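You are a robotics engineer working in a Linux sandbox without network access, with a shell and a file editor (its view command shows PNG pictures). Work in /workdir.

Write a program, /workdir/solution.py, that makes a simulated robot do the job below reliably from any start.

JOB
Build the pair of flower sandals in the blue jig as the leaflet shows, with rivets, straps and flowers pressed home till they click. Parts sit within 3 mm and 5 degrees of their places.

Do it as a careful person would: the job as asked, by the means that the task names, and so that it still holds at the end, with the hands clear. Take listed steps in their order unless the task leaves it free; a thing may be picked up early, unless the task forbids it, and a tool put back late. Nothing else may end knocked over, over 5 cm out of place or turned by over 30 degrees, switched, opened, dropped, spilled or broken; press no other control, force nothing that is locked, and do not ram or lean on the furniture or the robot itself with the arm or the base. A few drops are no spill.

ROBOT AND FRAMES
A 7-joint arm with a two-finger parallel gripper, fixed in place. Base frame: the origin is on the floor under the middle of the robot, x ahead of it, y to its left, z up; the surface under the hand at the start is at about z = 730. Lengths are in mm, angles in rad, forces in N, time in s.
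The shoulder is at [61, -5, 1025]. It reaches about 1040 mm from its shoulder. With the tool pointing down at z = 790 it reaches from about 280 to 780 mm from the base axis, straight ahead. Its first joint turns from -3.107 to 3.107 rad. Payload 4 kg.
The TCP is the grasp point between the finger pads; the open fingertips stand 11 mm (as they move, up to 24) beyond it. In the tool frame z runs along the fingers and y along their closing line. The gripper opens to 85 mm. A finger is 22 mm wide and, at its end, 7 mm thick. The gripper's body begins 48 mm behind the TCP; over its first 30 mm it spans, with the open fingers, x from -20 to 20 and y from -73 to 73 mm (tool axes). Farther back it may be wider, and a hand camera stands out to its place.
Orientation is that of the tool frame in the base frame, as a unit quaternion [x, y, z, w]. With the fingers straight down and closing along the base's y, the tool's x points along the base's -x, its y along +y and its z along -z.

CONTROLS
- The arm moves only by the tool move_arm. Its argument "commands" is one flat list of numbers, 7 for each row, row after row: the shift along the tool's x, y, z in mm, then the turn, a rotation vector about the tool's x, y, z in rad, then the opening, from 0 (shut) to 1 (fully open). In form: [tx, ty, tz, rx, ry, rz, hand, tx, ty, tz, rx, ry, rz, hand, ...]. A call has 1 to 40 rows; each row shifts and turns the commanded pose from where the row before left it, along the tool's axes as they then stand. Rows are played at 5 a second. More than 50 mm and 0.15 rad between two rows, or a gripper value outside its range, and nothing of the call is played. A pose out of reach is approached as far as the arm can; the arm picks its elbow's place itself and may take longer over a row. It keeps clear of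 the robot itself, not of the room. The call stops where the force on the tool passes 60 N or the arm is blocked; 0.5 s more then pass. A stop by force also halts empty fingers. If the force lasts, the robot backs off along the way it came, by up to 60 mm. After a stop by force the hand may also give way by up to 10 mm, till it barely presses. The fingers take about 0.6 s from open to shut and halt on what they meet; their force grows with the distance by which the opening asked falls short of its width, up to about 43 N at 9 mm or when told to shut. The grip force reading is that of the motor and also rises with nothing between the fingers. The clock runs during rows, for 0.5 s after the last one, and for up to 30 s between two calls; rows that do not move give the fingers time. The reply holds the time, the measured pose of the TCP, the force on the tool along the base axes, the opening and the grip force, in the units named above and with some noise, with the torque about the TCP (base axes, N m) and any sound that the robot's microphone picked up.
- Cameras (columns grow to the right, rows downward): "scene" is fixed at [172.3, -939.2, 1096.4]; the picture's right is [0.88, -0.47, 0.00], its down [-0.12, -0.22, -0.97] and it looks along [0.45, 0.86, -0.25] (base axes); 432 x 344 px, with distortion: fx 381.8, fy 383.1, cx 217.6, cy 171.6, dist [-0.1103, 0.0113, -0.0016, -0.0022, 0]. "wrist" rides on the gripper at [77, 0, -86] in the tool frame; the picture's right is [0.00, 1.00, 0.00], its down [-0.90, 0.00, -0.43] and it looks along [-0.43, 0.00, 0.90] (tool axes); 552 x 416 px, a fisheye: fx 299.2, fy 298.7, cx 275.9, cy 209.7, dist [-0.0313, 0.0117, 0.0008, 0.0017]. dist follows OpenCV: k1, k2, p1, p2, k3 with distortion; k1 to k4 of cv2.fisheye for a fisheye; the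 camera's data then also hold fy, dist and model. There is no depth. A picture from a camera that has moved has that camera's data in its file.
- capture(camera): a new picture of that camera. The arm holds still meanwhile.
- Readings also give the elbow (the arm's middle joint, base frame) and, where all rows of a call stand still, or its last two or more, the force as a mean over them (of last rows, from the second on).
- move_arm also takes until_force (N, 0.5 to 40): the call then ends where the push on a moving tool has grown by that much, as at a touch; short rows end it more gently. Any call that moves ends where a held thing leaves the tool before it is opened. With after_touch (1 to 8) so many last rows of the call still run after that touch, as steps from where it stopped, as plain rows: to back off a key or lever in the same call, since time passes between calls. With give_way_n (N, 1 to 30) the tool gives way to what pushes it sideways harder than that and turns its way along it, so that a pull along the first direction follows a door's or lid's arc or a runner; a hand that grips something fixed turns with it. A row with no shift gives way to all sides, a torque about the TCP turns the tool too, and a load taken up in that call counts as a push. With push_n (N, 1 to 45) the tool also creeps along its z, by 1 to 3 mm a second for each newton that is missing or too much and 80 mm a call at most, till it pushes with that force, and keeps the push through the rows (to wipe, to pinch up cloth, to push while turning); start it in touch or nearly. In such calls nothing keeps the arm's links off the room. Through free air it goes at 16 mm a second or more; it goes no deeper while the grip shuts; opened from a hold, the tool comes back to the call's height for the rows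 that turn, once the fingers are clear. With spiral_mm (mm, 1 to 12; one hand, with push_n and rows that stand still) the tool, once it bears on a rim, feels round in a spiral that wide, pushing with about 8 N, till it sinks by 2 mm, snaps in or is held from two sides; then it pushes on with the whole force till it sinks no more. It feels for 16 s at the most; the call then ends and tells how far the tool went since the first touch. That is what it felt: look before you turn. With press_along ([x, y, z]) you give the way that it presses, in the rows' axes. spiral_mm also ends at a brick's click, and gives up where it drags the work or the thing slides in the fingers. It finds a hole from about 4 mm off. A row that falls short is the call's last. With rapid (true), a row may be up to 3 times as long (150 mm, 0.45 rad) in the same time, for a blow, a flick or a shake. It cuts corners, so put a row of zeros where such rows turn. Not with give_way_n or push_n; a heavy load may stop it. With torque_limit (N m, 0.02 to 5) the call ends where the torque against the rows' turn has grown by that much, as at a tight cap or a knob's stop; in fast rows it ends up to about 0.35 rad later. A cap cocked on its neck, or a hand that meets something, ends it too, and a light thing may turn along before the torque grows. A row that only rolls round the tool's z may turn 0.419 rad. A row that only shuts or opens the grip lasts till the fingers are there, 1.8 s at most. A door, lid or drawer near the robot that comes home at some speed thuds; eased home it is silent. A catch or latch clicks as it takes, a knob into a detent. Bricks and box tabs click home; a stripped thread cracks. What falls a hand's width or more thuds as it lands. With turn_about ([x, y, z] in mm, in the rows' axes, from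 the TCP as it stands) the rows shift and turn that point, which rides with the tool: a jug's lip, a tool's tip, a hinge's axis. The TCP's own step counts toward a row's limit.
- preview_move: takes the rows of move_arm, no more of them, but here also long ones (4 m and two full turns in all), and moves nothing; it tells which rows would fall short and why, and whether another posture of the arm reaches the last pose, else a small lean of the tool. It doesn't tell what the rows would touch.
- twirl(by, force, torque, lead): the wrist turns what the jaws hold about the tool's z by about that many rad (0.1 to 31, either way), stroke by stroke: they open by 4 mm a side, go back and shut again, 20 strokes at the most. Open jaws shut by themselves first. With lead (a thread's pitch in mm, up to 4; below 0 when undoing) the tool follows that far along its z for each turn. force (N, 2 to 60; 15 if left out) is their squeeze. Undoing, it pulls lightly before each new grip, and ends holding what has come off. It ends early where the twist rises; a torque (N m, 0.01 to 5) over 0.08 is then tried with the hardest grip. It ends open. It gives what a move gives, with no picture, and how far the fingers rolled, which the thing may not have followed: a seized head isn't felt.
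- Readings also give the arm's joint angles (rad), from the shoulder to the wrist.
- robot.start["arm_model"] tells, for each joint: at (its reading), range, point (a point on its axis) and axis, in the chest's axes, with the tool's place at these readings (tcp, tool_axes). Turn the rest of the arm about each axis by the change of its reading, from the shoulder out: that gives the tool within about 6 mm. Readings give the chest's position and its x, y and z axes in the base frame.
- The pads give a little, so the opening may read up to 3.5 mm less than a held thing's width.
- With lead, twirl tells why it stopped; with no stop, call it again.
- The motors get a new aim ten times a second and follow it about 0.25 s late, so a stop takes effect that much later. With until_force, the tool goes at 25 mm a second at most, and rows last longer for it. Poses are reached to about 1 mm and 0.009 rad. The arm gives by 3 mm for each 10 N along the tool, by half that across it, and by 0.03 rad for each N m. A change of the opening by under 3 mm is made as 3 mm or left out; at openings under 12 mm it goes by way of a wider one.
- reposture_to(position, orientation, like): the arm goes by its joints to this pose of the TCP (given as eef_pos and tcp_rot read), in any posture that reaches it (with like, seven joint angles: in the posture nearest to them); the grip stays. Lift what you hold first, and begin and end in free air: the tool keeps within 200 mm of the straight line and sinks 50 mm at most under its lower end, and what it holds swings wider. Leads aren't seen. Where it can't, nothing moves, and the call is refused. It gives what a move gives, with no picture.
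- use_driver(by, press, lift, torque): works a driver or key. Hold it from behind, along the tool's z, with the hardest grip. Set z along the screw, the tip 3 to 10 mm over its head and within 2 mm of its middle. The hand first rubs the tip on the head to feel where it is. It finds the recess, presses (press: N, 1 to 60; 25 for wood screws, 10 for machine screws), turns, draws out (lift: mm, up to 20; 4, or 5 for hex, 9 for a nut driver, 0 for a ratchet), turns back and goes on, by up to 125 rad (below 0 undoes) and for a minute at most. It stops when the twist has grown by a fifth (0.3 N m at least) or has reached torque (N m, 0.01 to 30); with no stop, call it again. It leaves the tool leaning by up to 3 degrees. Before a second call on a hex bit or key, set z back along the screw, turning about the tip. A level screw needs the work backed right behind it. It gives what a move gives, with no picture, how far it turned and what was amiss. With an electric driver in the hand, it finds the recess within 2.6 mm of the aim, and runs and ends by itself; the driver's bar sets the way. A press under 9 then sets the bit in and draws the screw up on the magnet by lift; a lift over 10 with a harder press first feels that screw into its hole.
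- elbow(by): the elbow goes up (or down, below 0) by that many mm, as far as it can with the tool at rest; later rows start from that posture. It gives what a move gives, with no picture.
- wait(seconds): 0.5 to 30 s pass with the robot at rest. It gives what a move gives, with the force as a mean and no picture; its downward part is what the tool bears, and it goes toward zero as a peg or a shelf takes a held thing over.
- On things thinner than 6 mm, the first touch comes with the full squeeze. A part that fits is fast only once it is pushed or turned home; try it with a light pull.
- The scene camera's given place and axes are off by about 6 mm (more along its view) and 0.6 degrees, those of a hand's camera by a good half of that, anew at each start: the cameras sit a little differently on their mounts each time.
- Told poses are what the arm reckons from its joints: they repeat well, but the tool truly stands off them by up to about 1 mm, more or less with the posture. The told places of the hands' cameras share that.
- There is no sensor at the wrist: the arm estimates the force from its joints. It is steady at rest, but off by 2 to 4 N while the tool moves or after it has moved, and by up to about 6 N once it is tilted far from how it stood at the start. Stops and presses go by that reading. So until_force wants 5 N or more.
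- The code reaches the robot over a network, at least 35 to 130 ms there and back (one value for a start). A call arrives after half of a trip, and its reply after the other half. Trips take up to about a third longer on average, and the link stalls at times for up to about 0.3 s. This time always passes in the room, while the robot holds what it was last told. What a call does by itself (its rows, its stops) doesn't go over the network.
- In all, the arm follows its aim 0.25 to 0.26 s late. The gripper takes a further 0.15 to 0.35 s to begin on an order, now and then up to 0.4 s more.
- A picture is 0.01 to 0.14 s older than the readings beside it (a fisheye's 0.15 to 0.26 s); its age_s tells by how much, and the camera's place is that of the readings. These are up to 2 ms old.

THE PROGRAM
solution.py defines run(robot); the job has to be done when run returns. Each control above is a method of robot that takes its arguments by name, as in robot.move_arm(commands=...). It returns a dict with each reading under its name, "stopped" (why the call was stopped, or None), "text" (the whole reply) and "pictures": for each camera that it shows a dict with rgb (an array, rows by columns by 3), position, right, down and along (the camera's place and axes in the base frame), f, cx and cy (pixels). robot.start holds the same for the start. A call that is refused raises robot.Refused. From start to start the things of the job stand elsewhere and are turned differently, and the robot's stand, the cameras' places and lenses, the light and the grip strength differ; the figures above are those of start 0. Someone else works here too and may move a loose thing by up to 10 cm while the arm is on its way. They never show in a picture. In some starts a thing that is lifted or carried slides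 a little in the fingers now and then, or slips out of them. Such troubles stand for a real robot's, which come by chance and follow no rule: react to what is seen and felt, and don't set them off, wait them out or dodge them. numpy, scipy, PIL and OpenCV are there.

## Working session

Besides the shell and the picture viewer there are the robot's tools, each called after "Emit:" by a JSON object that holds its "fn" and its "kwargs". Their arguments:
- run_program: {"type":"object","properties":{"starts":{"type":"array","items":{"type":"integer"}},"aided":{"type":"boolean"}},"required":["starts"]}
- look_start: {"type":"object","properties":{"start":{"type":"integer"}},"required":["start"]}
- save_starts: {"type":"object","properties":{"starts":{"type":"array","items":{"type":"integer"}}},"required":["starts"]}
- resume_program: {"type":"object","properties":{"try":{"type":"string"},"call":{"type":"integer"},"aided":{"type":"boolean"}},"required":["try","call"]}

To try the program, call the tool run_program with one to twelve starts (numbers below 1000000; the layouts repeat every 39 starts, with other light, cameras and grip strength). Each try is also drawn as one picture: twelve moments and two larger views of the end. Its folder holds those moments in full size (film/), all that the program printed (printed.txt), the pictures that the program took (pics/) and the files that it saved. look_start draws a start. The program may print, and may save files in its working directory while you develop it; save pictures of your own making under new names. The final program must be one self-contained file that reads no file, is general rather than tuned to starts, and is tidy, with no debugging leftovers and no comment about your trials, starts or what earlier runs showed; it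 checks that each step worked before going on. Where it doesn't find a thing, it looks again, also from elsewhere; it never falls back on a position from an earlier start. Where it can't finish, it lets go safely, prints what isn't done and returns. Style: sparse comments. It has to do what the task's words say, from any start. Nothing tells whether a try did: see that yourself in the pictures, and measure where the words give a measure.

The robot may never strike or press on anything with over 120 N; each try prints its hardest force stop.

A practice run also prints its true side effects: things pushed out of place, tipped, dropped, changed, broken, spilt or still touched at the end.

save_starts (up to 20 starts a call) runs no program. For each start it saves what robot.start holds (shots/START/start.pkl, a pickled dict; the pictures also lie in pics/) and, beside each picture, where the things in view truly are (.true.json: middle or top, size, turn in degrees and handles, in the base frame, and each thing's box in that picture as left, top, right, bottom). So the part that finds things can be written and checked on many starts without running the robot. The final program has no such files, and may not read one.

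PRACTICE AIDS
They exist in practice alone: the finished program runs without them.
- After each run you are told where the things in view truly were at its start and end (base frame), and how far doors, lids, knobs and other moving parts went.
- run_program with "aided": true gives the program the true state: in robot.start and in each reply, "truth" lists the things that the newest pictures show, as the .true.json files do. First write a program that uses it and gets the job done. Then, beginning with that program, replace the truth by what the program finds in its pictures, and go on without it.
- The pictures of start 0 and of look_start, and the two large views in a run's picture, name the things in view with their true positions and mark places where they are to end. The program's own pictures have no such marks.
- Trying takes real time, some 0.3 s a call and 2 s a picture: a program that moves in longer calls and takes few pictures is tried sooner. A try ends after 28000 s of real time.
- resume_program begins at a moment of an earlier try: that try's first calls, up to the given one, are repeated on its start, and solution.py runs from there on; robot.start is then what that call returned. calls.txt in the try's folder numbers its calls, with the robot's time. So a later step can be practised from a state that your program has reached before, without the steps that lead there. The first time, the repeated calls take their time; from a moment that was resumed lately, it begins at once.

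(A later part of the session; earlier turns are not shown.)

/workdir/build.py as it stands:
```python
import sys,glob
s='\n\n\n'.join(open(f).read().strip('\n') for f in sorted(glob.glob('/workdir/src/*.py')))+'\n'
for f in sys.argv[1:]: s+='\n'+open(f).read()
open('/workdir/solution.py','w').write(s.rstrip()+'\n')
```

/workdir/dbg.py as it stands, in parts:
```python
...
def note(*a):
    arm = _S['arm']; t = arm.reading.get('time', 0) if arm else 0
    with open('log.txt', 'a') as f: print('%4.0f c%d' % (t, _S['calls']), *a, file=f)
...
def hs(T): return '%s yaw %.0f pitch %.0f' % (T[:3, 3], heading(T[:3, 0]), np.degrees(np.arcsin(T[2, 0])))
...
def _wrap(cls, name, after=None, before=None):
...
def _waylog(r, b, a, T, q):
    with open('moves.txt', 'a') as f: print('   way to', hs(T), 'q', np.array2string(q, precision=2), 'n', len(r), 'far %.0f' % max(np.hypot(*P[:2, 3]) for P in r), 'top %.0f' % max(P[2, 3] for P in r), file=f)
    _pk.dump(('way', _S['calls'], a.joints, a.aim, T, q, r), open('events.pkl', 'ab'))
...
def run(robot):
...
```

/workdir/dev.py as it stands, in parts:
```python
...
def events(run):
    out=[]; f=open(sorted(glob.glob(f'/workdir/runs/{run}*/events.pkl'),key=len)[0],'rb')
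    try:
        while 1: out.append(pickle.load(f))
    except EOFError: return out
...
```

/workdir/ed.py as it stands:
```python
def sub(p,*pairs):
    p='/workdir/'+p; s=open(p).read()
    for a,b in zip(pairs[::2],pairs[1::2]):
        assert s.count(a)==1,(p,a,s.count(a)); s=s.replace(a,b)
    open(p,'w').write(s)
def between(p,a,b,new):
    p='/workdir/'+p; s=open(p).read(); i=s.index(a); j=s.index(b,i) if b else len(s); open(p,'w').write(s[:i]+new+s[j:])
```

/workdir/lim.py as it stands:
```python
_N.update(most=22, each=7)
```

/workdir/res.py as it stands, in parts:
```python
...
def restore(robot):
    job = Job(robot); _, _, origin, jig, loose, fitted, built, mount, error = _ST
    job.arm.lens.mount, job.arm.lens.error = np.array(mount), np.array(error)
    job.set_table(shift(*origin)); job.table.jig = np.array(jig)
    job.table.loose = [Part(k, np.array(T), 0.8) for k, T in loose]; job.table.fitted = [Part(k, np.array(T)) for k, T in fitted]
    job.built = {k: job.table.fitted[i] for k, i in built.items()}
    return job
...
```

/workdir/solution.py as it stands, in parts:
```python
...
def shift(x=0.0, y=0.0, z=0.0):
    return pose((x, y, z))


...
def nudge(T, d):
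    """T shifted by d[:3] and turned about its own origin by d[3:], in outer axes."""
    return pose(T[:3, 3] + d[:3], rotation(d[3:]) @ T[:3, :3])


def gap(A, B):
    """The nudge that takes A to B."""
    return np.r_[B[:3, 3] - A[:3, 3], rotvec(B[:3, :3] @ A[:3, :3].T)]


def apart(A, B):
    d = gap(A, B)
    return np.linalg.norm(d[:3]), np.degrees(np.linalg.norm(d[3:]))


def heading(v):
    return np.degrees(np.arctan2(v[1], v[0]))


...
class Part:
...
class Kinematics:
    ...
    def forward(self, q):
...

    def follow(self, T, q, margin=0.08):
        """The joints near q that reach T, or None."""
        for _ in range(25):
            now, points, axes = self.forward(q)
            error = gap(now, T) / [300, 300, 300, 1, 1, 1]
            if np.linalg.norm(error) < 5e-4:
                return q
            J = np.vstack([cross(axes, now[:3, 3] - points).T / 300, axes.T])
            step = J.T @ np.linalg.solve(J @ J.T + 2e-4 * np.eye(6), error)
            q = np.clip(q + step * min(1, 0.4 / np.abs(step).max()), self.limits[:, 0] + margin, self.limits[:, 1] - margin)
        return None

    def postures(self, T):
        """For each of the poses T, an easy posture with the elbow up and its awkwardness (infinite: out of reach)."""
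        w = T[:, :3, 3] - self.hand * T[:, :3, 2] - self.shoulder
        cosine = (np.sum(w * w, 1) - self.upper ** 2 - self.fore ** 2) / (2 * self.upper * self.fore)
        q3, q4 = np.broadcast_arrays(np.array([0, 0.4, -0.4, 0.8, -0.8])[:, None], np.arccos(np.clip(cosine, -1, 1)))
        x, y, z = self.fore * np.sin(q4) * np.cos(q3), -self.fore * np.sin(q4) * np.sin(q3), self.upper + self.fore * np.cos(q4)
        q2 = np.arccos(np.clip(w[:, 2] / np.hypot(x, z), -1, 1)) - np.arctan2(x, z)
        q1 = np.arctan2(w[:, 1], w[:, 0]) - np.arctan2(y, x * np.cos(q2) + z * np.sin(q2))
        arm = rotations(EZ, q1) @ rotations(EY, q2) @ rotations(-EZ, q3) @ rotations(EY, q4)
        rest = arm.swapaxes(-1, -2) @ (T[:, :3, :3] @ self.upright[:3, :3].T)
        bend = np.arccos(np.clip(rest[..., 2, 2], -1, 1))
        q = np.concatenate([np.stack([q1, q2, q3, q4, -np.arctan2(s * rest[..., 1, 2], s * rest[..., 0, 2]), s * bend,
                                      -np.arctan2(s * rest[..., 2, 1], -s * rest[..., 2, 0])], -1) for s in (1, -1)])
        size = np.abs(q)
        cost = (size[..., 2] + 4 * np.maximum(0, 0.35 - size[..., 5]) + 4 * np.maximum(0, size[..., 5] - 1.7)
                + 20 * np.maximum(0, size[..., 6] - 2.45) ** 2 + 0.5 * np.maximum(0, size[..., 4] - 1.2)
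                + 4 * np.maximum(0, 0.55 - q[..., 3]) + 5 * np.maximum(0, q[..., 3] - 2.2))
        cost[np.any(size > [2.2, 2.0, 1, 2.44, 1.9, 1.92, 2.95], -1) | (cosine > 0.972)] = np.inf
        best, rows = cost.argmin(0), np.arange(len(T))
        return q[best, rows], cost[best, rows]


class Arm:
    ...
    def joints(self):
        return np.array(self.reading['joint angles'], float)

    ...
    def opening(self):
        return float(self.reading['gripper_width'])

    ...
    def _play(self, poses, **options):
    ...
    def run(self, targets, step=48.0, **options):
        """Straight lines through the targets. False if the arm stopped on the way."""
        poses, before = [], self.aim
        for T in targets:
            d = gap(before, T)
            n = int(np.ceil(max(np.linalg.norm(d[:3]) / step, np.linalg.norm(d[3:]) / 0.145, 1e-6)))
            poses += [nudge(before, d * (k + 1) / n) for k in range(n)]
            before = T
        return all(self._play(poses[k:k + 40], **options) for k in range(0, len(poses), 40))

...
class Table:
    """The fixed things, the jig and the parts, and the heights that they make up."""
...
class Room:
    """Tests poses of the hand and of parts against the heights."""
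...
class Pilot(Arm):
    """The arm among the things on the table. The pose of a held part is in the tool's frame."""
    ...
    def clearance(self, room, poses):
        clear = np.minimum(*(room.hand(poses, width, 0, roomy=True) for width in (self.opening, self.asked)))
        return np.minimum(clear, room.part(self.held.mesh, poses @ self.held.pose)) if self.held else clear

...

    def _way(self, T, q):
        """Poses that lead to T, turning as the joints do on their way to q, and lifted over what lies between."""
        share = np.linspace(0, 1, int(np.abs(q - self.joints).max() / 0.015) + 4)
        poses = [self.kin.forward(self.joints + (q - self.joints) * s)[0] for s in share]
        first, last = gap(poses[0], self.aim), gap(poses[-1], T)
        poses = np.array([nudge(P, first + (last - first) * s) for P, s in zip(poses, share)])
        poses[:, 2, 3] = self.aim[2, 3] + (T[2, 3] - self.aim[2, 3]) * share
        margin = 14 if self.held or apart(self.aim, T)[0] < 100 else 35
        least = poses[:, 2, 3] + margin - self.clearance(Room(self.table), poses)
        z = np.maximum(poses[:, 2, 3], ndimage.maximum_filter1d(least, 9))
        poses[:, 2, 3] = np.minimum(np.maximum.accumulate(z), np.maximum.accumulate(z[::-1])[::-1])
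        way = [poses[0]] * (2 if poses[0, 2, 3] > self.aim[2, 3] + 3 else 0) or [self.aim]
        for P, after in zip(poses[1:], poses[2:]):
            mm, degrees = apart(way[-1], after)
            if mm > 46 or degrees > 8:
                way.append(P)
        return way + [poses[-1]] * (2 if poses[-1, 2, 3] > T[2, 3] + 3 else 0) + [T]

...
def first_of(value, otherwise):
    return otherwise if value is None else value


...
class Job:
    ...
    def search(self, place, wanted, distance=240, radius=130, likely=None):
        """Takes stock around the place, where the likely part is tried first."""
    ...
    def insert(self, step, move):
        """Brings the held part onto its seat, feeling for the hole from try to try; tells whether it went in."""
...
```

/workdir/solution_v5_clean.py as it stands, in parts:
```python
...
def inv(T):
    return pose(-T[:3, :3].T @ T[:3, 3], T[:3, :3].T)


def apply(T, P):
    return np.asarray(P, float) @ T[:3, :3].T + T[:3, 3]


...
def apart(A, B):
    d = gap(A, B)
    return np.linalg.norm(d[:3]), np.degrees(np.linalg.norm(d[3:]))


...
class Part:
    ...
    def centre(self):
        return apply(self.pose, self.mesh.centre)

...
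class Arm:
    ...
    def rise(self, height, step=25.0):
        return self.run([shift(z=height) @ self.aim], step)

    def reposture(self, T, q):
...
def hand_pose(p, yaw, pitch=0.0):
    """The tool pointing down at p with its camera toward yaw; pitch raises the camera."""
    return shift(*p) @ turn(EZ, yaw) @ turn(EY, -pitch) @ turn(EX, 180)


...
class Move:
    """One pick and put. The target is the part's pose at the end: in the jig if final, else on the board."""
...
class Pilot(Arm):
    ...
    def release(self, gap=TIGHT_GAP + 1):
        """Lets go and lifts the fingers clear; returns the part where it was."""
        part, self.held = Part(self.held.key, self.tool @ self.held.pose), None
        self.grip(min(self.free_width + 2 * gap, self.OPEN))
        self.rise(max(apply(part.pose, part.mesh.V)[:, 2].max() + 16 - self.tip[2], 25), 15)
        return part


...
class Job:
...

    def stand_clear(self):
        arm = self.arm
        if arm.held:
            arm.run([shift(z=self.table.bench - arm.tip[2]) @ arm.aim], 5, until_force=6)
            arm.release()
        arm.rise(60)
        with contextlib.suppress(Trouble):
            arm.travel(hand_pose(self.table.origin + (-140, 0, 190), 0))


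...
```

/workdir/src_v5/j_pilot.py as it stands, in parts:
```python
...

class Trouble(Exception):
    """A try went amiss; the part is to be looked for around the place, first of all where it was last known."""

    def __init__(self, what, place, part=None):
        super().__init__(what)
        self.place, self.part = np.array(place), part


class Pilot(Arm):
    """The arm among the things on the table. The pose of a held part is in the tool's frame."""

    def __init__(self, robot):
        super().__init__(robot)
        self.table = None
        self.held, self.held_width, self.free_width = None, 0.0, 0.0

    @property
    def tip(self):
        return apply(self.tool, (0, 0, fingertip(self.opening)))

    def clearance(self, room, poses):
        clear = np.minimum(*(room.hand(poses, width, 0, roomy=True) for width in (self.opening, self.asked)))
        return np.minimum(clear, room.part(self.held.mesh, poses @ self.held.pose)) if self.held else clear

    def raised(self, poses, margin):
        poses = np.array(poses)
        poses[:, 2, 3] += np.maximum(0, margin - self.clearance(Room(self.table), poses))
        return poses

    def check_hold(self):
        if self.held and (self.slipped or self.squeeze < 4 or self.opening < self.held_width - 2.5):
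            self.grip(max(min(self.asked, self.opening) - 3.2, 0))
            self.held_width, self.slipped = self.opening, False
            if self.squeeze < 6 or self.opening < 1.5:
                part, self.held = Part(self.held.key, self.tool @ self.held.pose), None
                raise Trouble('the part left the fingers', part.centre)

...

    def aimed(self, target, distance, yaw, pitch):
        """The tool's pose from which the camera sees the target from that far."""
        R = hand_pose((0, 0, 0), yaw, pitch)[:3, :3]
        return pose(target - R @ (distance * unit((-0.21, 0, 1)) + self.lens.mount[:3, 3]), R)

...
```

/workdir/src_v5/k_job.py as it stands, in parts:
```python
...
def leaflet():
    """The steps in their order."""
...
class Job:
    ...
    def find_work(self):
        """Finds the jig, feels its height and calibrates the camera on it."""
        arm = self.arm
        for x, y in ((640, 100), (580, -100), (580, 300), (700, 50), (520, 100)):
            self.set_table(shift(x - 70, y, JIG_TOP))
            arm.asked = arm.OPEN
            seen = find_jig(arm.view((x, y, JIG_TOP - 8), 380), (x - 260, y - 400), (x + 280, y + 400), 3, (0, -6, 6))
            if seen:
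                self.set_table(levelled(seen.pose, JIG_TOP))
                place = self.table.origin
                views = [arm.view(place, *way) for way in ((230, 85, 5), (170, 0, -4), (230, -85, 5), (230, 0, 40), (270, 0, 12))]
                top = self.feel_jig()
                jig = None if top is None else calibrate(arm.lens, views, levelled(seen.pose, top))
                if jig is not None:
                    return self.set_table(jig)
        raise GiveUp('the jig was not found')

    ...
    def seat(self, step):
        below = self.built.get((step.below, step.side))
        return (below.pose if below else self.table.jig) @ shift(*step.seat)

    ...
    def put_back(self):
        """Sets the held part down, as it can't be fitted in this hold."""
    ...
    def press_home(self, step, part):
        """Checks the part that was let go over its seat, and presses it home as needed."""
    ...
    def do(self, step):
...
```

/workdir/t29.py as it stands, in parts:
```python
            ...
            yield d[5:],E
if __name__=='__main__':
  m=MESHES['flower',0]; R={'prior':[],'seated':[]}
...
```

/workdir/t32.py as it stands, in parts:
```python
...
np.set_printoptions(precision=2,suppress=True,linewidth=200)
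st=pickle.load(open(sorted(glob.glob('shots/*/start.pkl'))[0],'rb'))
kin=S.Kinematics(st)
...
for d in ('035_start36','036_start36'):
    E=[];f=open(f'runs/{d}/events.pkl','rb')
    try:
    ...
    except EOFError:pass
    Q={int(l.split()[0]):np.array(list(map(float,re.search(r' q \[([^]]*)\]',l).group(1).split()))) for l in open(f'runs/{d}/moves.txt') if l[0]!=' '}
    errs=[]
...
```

```bash
cd /workdir && cat ed.py; grep -ln "def _way" src/*; grep -ln "def follow" src/*; python3 - <<'E'
import sys; sys.path.insert(0,'/workdir')
import glob
fk=[f for f in glob.glob('src/*.py') if 'def follow' in open(f).read()][0]
s=open(fk).read()
s=s.replace('''    def postures(self, T):
''','''    def trace(self, poses, q):
        """The joints with which the arm ends when it sets out from q along the poses, or None if it falls short."""
        for T in divided(poses, 20, 0.06):
            q = None if q is None else self.follow(T, q, 0.03)
        return q

    def postures(self, T):
''')
old=s[s.index("        poses, before = [], self.aim\n        for T in targets:"):s.index("        return all(self._play(poses[k:k + 40]")]
s=s.replace(old,"        poses = divided([self.aim, *targets], step, 0.145)\n")
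open(fk,'w').write(s)
fa=[f for f in glob.glob('src/*.py') if 'def apart' in open(f).read()][0]
s=open(fa).read()
s=s.replace('''def heading(v):''','''def divided(poses, length, angle):
    """Steps along straight lines from the first pose through the others."""
    steps = []
    for A, B in zip(poses, poses[1:]):
        d = gap(A, B)
        n = int(np.ceil(max(np.linalg.norm(d[:3]) / length, np.linalg.norm(d[3:]) / angle, 1e-6)))
        steps += [nudge(A, d * (k + 1) / n) for k in range(n)]
    return steps


def heading(v):''')
open(fa,'w').write(s)
fp=[f for f in glob.glob('src/*.py') if 'def _way' in open(f).read()][0]
s=open(fp).read()
s=s.replace('''    def _way(self, T, q):
        """Poses that lead to T, turning as the joints do on their way to q, and lifted over what lies between."""
        share = np.linspace(0, 1, int(np.abs(q - self.joints).max() / 0.015) + 4)
        poses = [self.kin.forward(self.joints + (q - self.joints) * s)[0] for s in share]
''','''    def _way(self, room, T, q, detour):
        """Poses that lead to T, turning as the joints do on their way to q, and lifted over what lies between."""
        share = np.linspace(0, 1, int(np.max(np.abs(q - self.joints) + 3 * np.abs(detour)) / 0.015) + 4)
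        poses = [self.kin.forward(self.joints + (q - self.joints) * s + detour * np.sin(np.pi * s))[0] for s in share]
''').replace("least = poses[:, 2, 3] + margin - self.clearance(Room(self.table), poses)","least = poses[:, 2, 3] + margin - self.clearance(room, poses)")
open(fp,'w').write(s)
E
python3 build.py; cat > t33.py <<'E'
import pickle,glob,numpy as np,sys,re,time,itertools
sys.path.insert(0,'/workdir')
import solution as S
from scipy.spatial.transform import Rotation
np.set_printoptions(precision=2,suppress=True,linewidth=200)
st=pickle.load(open(sorted(glob.glob('shots/*/start.pkl'))[0],'rb'))
class R: start=st
def load(d):
    E=[];f=open(d+'/events.pkl','rb')
    try:
        while 1:E.append(pickle.load(f))
    except EOFError:pass
    s=[e for e in E if e[0]=='state']; s=s[min(14,len(s)-1)]
    t=S.Table(S.shift(*s[2])); t.jig=s[3]; t.loose=[S.Part(k,T) for k,T in s[4]]; t.fitted=[S.Part(k,T) for k,T in s[5]]
    L=[(int(l.split()[3]),'{' in l,np.array(list(map(float,re.search(r' q \[([^]]*)\]',l).group(1).split())))) for l in open(d+'/moves.txt') if l[0]!=' ']
    return t,[(a[2],b[2]) for a,b in zip(L,L[1:]) if b[0]>=7 and not b[1]]
def put(arm,q):
    T=arm.kin.forward(q)[0]
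    arm.reading={'eef_pos':T[:3,3],'tcp_rot':Rotation.from_matrix(T[:3,:3]).as_quat(),'joint angles':q,'gripper_width':50.}; arm.aim=T; arm.asked=50.
if __name__=='__main__':
    arm=S.Pilot(R); rng=np.random.default_rng(0); print(arm.kin.limits.T)
    D=[np.zeros(7)]+[np.array([0,0,a,0,b,c,-b*e]) for a in (0,.7,-.7) for b in (0,.8,-.8) for c in (0,) for e in (1,) if a or b]+[np.array([0,0,0,0,b,c,-b]) for b,c in ((1.5,0),(-1.5,0),(0,.6),(0,-.6))]+[np.array([a,b,0,c,0,0,0]) for a,b,c in ((.5,0,0),(-.5,0,0),(0,-.3,.4))]
    rows=[]
    for d in sorted(glob.glob('runs/032_*'))+['runs/036_start36','runs/030_start23','runs/031_start23']:
        t,P=load(d); arm.table=t; room=S.Room(t)
        hard=[q for p in P for q in p if q[5]<0.2 or abs(q[2])>1.1]
        pairs=[p for p in P if min(p[0][5],p[1][5])<0.3]
        for k in range(8 if hard else 0):
            a,b=hard[rng.integers(len(hard))],P[rng.integers(len(P))][1]; pairs.append((a,b) if k%2 else (b,a))
        if '036' in d: pairs+=[(np.array([0.398, 1.059, 1.208, 0.206, 1.637, -1.674, -3.074]),p[1]) for p in P]
        for q0,q1 in pairs:
            put(arm,q0); T=arm.kin.forward(q1)[0]; q,c=arm.kin.postures(T[None]); q=S.first_of(arm.kin.follow(T,q[0]),q[0])
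            if not np.isfinite(c[0]): continue
            res=[]
            for k,dd in enumerate(D):
                way=arm._way(room,T,q,dd); e=arm.kin.trace([arm.aim]+way,q0)
                res.append((9 if e is None else abs(e[2]),9 if e is None else abs(e[6]),max(np.hypot(*w[:2,3]) for w in way),max(w[2,3] for w in way),max(w[0,3] for w in way)-t.origin[0]))
                if k==0 and res[0][0]<1.2: break
            rows.append((d,q0,q,res))
    pickle.dump((D,rows),open('/tmp/rows.pkl','wb'))
    bad=[r for r in rows if len(r[3])>1]; print(len(rows),'bad',len(bad))
    ok=np.array([[x[0]<1.2 for x in r[3]] for r in bad]); print('none',(~ok.any(1)).sum(), 'direct None',sum(r[3][0][0]==9 for r in bad))
    for dd,o in zip(D,ok.T): print(dd,o.sum())
    for r,o in zip(bad,ok):
        if not o.any(): print(r[0][5:],r[1],r[2],np.array([x[0] for x in r[3]]).min())
E
time python3 t33.py
```

```text
def sub(p,*pairs):
    p='/workdir/'+p; s=open(p).read()
    for a,b in zip(pairs[::2],pairs[1::2]):
        assert s.count(a)==1,(p,a,s.count(a)); s=s.replace(a,b)
    open(p,'w').write(s)
def between(p,a,b,new):
    p='/workdir/'+p; s=open(p).read(); i=s.index(a); j=s.index(b,i) if b else len(s); open(p,'w').write(s[:i]+new+s[j:])
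src/j_pilot.py
src/f_arm.py
[[-3.05 -2.2  -3.05  0.03 -3.05 -2.04 -3.05]
 [ 3.05  2.2   3.05  2.53  3.05  2.04  3.05]]
259 bad 19
none 1 direct None 10
[0. 0. 0. 0. 0. 0. 0.] 0
[ 0.   0.   0.   0.   0.8  0.  -0.8] 4
[ 0.   0.   0.   0.  -0.8  0.   0.8] 11
[0.  0.  0.7 0.  0.  0.  0. ] 8
[ 0.   0.   0.7  0.   0.8  0.  -0.8] 5
[ 0.   0.   0.7  0.  -0.8  0.   0.8] 8
[ 0.   0.  -0.7  0.   0.   0.   0. ] 9
[ 0.   0.  -0.7  0.   0.8  0.  -0.8] 3
[ 0.   0.  -0.7  0.  -0.8  0.   0.8] 12
[ 0.   0.   0.   0.   1.5  0.  -1.5] 5
[ 0.   0.   0.   0.  -1.5  0.   1.5] 11
[0.  0.  0.  0.  0.  0.6 0. ] 2
[ 0.   0.   0.   0.   0.  -0.6  0. ] 10
[0.5 0.  0.  0.  0.  0.  0. ] 7
[-0.5  0.   0.   0.   0.   0.   0. ] 2
[ 0.  -0.3  0.   0.4  0.   0.   0. ] 4
036_start36 [ 0.4   1.06  1.21  0.21  1.64 -1.67 -3.07] [ 0.31  1.07  0.    0.89 -0.1   1.5  -0.28] 9
real	0m54.737s
user	0m55.690s
sys	0m0.438s
```

```bash
cd /workdir && python3 - <<'E'
from ed import *
between('src/j_pilot.py','    def _way(self','    def aimed(self','''    def _way(self, room, T, q, detour):
        """Poses that lead to T, turning as the joints do on their way to q, kept over the board and above what lies there."""
        share = np.linspace(0, 1, int(np.max(np.abs(q - self.joints) + 3 * np.abs(detour)) / 0.015) + 4)
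        poses = [self.kin.forward(self.joints + (q - self.joints) * s + detour * np.sin(np.pi * s))[0] for s in share]
        first, last = gap(poses[0], self.aim), gap(poses[-1], T)
        poses = np.array([nudge(P, first + (last - first) * s) for P, s in zip(poses, share)])
        corners = np.vstack([self.table.origin[:2] + ((-220, -400), (60, 400)), poses[[0, -1], :2, 3]])
        poses[:, :2, 3] = np.clip(poses[:, :2, 3], corners.min(0), corners.max(0))
        poses[:, 2, 3] = self.aim[2, 3] + (T[2, 3] - self.aim[2, 3]) * share
        margin = 14 if self.held or apart(self.aim, T)[0] < 100 else 35
        least = poses[:, 2, 3] + margin - self.clearance(room, poses)
        z = np.maximum(poses[:, 2, 3], ndimage.maximum_filter1d(least, 9))
        poses[:, 2, 3] = np.minimum(np.maximum.accumulate(z), np.maximum.accumulate(z[::-1])[::-1])
        way = [poses[0]] * (2 if poses[0, 2, 3] > self.aim[2, 3] + 3 else 0) or [self.aim]
        for P, after in zip(poses[1:], poses[2:]):
            mm, degrees = apart(way[-1], after)
            if mm > 46 or degrees > 8:
                way.append(P)
        return way + [poses[-1]] * (2 if poses[-1, 2, 3] > T[2, 3] + 3 else 0) + [T]

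    def _easy(self, T, toward):
        q = self.kin.postures(toward[None])[0][0]
        return first_of(self.kin.follow(T, q), q)

    def _handy(self, q, toward):
        return abs(q[2]) < 1.2 and abs(q[4]) < 2.2 and self.kin.follow(toward, q) is not None

    def _best_way(self, T, toward):
        """The plain way to T, or a detour if that one would leave the arm twisted."""
        room, easy, (mm, degrees) = Room(self.table), self._easy(T, toward), apart(self.aim, T)
        near = self.kin.follow(T, self.joints) if mm < 120 and degrees < 30 else None
        ways = []
        for q, detour in [(first_of(near, easy), DETOURS[0])] + [(easy, detour) for detour in DETOURS]:
            way = self._way(room, T, q, detour)
            end = self.kin.trace([self.aim, *way], self.joints)
            handy = end is not None and self._handy(end, toward)
            if handy and not ways:
                return way
            ways.append((np.inf if end is None else 5 * (not handy) + np.abs(end - easy).max() + len(way) / 25, way))
        return min(ways, key=lambda w: w[0])[1]

    def _untwist(self, T, q):
        """Takes up the posture q at T or, failing that, a plain one over the middle of the board."""
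        self.rise(max(0, T[2, 3] - self.aim[2, 3]))
        self.check_hold()
        if not self.reposture(T, q):
            self.run(self._best_way(self.home, self.home))
            self.check_hold()
            self.reposture(self.home, self._easy(self.home, self.home))

    def travel(self, T, toward=None):
        """Goes to T in a posture from which the pose toward is reached too."""
        toward = first_of(toward, T)
        for lift in (0, 0, 110, 60):
            if lift:
                self._untwist(shift(z=lift) @ T, self._easy(T, toward))
            self.run(self._best_way(T, toward))
            self.check_hold()
            mm, degrees = apart(self.tool, T)
            if mm > 3 or degrees > 2:
                self.aim = self.tool
            elif lift or self._handy(self.joints, toward):
                return
        raise Trouble('the arm did not get there', apply(T, (0, 0, 24)))

''')
sub('src/j_pilot.py','''    def clearance(self''','''    @property
    def home(self):
        return hand_pose(self.table.origin + (-140, 0, 190), 0)

    def clearance(self''','class Trouble(Exception):','''DETOURS = np.array([(0, 0, elbow, 0, roll, 0, -roll) for elbow in (0, 0.7, -0.7) for roll in (0, 0.8, -0.8, 1.5, -1.5)]
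                   + [(swing, 0, 0, 0, 0, bend, 0) for swing, bend in ((0.5, 0), (-0.5, 0), (0, 0.6), (0, -0.6))])


class Trouble(Exception):''')
import glob
fj=[f for f in glob.glob('src/*.py') if 'def stand_clear' in open(f).read()][0]
sub(fj,"arm.travel(hand_pose(self.table.origin + (-140, 0, 190), 0))","arm.travel(arm.home)")
E
python3 build.py; cat > t34.py <<'E'
from t33 import *
arm=S.Pilot(R); rng=np.random.default_rng(0); n=0; rows=[]
calls=[0]; w0=S.Pilot._way
def cw(*a): calls[0]+=1; return w0(*a)
S.Pilot._way=cw
for d in sorted(glob.glob('runs/032_*'))+['runs/036_start36','runs/030_start23','runs/031_start23']:
    t,P=load(d); arm.table=t
    hard=[q for p in P for q in p if q[5]<0.2 or abs(q[2])>1.1]
    pairs=[p for p in P if min(p[0][5],p[1][5])<0.3]
    for k in range(8 if hard else 0):
        a,b=hard[rng.integers(len(hard))],P[rng.integers(len(P))][1]; pairs.append((a,b) if k%2 else (b,a))
    if '036' in d: pairs+=[(np.array([0.398, 1.059, 1.208, 0.206, 1.637, -1.674, -3.074]),p[1]) for p in P]
    for q0,q1 in pairs:
        put(arm,q0); T=arm.kin.forward(q1)[0]
        if not np.isfinite(arm.kin.postures(T[None])[1][0]): continue
        calls[0]=0; t0=time.process_time(); way=arm._best_way(T,T); dt=time.process_time()-t0; e=arm.kin.trace([arm.aim]+way,q0)
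        ok=e is not None and arm._handy(e,T)
        rows.append((calls[0]>1,ok,len(way),max(w[2,3] for w in way)-max(T[2,3],arm.aim[2,3]),dt))
        if not ok: print(d[5:],q0,arm._easy(T,T),e)
rows=np.array(rows); print(len(rows),'detours',rows[:,0].sum(),'ok',rows[:,1].sum())
for m in (0,1): print(m,np.percentile(rows[rows[:,0]==m][:,2:],[50,90,100],axis=0).T)
put(arm,np.array([0.398, 1.059, 1.208, 0.206, 1.637, -1.674, -3.074])); arm.table=load('runs/036_start36')[0]; way=arm._best_way(arm.home,arm.home); print(len(way),arm.kin.trace([arm.aim]+way,arm.joints))
E
time python3 t34.py
```

```text
032_start92 [-1.01  1.55 -1.23  0.81  0.48  1.59  1.89] [-0.7   1.29  0.    0.84 -0.63  1.64  2.43] [-1.01  1.55 -1.23  0.81  0.48  1.59  1.89]
259 detours 18.0 ok 258.0
0 [[14.   25.   41.  ]
 [ 0.   49.16 98.51]
 [ 0.2   0.24  0.31]]
1 [[22.5  32.6  50.  ]
 [23.37 65.03 75.51]
 [ 2.61  3.17  3.65]]
32 [ 0.28  0.34 -0.15  1.81  0.06  1.   -0.45]
real	1m21.882s
user	1m47.270s
sys	0m0.558s
```

```bash
cd /workdir && python3 - <<'E'
from ed import *
sub('src/k_job.py','''        arm = self.arm
        if arm.held:
            arm.run([shift(z=self.table.bench''','''        arm = self.arm
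        if arm.held:
            with contextlib.suppress(Trouble, GiveUp):
                self.put_back()
        if arm.held:
            arm.run([shift(z=self.table.bench''')
E
cat > /tmp/c.py <<'E'
def custom(robot):
    job = restore(robot); step = leaflet()[len(job.table.fitted)]; arm = job.arm
    job.table.loose = [p for p in job.table.loose if not (p.key == step.key and p.centre[1] > 200)]
    arm.asked = 33; arm.held_width = arm.free_width = arm.opening
    arm.held = Part(step.key, inv(hand_pose((582.6, 203.1, 801), 0, -20)) @ job.seat(step))
    try:
        arm.snaps = 0
        if job.insert(step, Move(None, 0, 0, job.seat(step))): job.press_home(step, arm.release())
        else: job.put_back(); job.do(step)
    except (GiveUp, Trouble) as why: print('Stopped', why)
E
python3 build.py dbg.py res.py /tmp/c.py
```

```text
(no output)
```

Emit:
{"fn": "resume_program", "kwargs": {"try": "033_start36", "call": 485}}

```text
start 36: the program ran to its end; ended at 654 s after 0 calls; force stops 0; side effects: fs left instep is still touched; picture: runs/038_start36/film.png
truly, at the start (base frame, mm): left outsole middle [585.0, 325.0, 755.0], turned -90.0 degrees; left midsole middle [585.0, 425.0, 743.0], turned -90.0 degrees; left footbed middle [618.0, 533.0, 743.0], turned 106.0 degrees; heel cushion middle [370.0, 210.0, 749.0], turned -90.0 degrees; right outsole middle [560.0, -11.0, 755.0], turned 91.0 degrees; right midsole middle [585.0, -115.0, 743.0], turned -90.0 degrees; right footbed middle [612.0, -246.0, 743.0], turned 179.0 degrees; heel cushion middle [370.0, 100.0, 749.0], turned -90.0 degrees; sole rivet middle [376.0, 46.0, 743.0], turned -71.0 degrees; sole rivet middle [413.0, 85.0, 743.0], turned 14.0 degrees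; toe strap middle [490.0, 339.0, 748.0], turned 88.0 degrees; flower button middle [475.0, 419.0, 745.0], turned 153.0 degrees; instep strap middle [322.0, 322.0, 747.0], turned -26.0 degrees; heel strap middle [434.0, 611.0, 741.0], turned -145.0 degrees; sole rivet middle [682.0, 243.0, 743.0], turned -129.0 degrees; sole rivet middle [391.0, 140.0, 743.0], turned 97.0 degrees
truly, at the end (base frame, mm): left outsole middle [571.0, 202.0, 769.0], turned -90.0 degrees; left midsole middle [570.0, 202.0, 765.0], turned -90.0 degrees; left footbed middle [570.0, 202.0, 773.0], turned -90.0 degrees; heel cushion middle [530.0, 202.0, 779.0], turned -151.0 degrees; right outsole middle [571.0, 109.0, 769.0], turned -90.0 degrees; right midsole middle [571.0, 109.0, 765.0], turned -90.0 degrees; right footbed middle [571.0, 109.0, 773.0], turned -90.0 degrees; heel cushion middle [531.0, 109.0, 779.0], turned -111.0 degrees; sole rivet middle [605.0, 109.0, 781.0], turned -100.0 degrees; toe strap middle [490.0, 339.0, 748.0], turned 88.0 degrees; flower button middle [475.0, 419.0, 745.0], turned 153.0 degrees; instep strap middle [745.0, 325.0, 1062.0], turned -66.0 degrees; heel strap middle [523.0, 203.0, 789.0], turned -90.0 degrees; toe strap middle [436.0, -38.0, 748.0], turned -141.0 degrees; flower button middle [323.0, -45.0, 745.0], turned 24.0 degrees; instep strap middle [381.0, -116.0, 747.0], turned 172.0 degrees
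^^^^^^^^^^^^^^^^
  File "solution.py", line 1546, in travel
    self.run(self._best_way(T, toward))
             ~~~~~~~~~~~~~~^^^^^^^^^^^
  File "solution.py", line 1523, in _best_way
    way = self._way(room, T, q, detour)
  File "solution.py", line 2104, in g
    if after: after(r, b, *a, **k)
              ~~~~~^^^^^^^^^^^^^^^
TypeError: _waylog() takes 5 positional arguments but 7 were given

fitted 14 t 654 wall 3 []
```

```bash
cd /workdir && python3 - <<'E'
from ed import *
between('dbg.py','def _waylog',"_wrap(Job, 'put_back'","""def _waylog(r, b, a, T, toward):
    e = a.kin.trace([a.aim, *r], a.joints); e = 'None' if e is None else np.array2string(e, precision=2)
    with open('moves.txt', 'a') as f: print('   way to', hs(T), 'pred', e, 'n', len(r), 'tried', _S['ways'], 'top %.0f' % max(P[2, 3] for P in r), file=f)
    if _S['ways'] > 1: note('      DETOUR from', a.joints, 'pred', e)
_wrap(Pilot, '_way', lambda *a: _S.update(ways=_S['ways'] + 1))
_wrap(Pilot, '_best_way', _waylog, lambda *a: _S.update(ways=0))
""")
E
python3 build.py dbg.py res.py /tmp/c.py
```

```text
(no output)
```

Emit:
{"fn": "resume_program", "kwargs": {"try": "033_start36", "call": 485}}

```text
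start 36: the program ran to its end; ended at 690 s after 26 calls; force stops 0; side effects: none; picture: runs/039_start36/film.png
truly, at the start (base frame, mm): left outsole middle [585.0, 325.0, 755.0], turned -90.0 degrees; left midsole middle [585.0, 425.0, 743.0], turned -90.0 degrees; left footbed middle [618.0, 533.0, 743.0], turned 106.0 degrees; heel cushion middle [370.0, 210.0, 749.0], turned -90.0 degrees; right outsole middle [560.0, -11.0, 755.0], turned 91.0 degrees; right midsole middle [585.0, -115.0, 743.0], turned -90.0 degrees; right footbed middle [612.0, -246.0, 743.0], turned 179.0 degrees; heel cushion middle [370.0, 100.0, 749.0], turned -90.0 degrees; sole rivet middle [376.0, 46.0, 743.0], turned -71.0 degrees; sole rivet middle [413.0, 85.0, 743.0], turned 14.0 degrees; toe strap middle [490.0, 339.0, 748.0], turned 88.0 degrees; flower button middle [475.0, 419.0, 745.0], turned 153.0 degrees; instep strap middle [322.0, 322.0, 747.0], turned -26.0 degrees; heel strap middle [434.0, 611.0, 741.0], turned -145.0 degrees; sole rivet middle [682.0, 243.0, 743.0], turned -129.0 degrees; sole rivet middle [391.0, 140.0, 743.0], turned 97.0 degrees
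truly, at the end (base frame, mm): left outsole middle [571.0, 202.0, 769.0], turned -90.0 degrees; left midsole middle [570.0, 202.0, 765.0], turned -90.0 degrees; left footbed middle [571.0, 202.0, 773.0], turned -90.0 degrees; heel cushion middle [530.0, 202.0, 779.0], turned -151.0 degrees; right outsole middle [571.0, 109.0, 769.0], turned -90.0 degrees; right midsole middle [571.0, 109.0, 765.0], turned -90.0 degrees; right footbed middle [571.0, 109.0, 773.0], turned -90.0 degrees; heel cushion middle [531.0, 109.0, 779.0], turned -111.0 degrees; sole rivet middle [605.0, 109.0, 781.0], turned -100.0 degrees; sole rivet middle [531.0, 108.0, 785.0], turned 105.0 degrees; toe strap middle [490.0, 339.0, 748.0], turned 88.0 degrees; flower button middle [475.0, 419.0, 745.0], turned 153.0 degrees; instep strap middle [564.0, 205.0, 792.0], turned -89.0 degrees; heel strap middle [523.0, 203.0, 789.0], turned -90.0 degrees; sole rivet middle [604.0, 203.0, 781.0], turned 52.0 degrees; sole rivet middle [530.0, 202.0, 785.0], turned 96.0 degrees
fitted 15 t 690 wall 79 []
```

```bash
cd /workdir && python3 - <<'E'
from ed import *
sub('src/j_pilot.py',"hand_pose(self.table.origin + (-140, 0, 190), 0)","hand_pose(self.table.origin + (-90, 0, 190), 0, 15)")
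E
rm -rf src_v6; cp -r src src_v6; python3 build.py dbg.py lim.py
```

```text
(no output)
```

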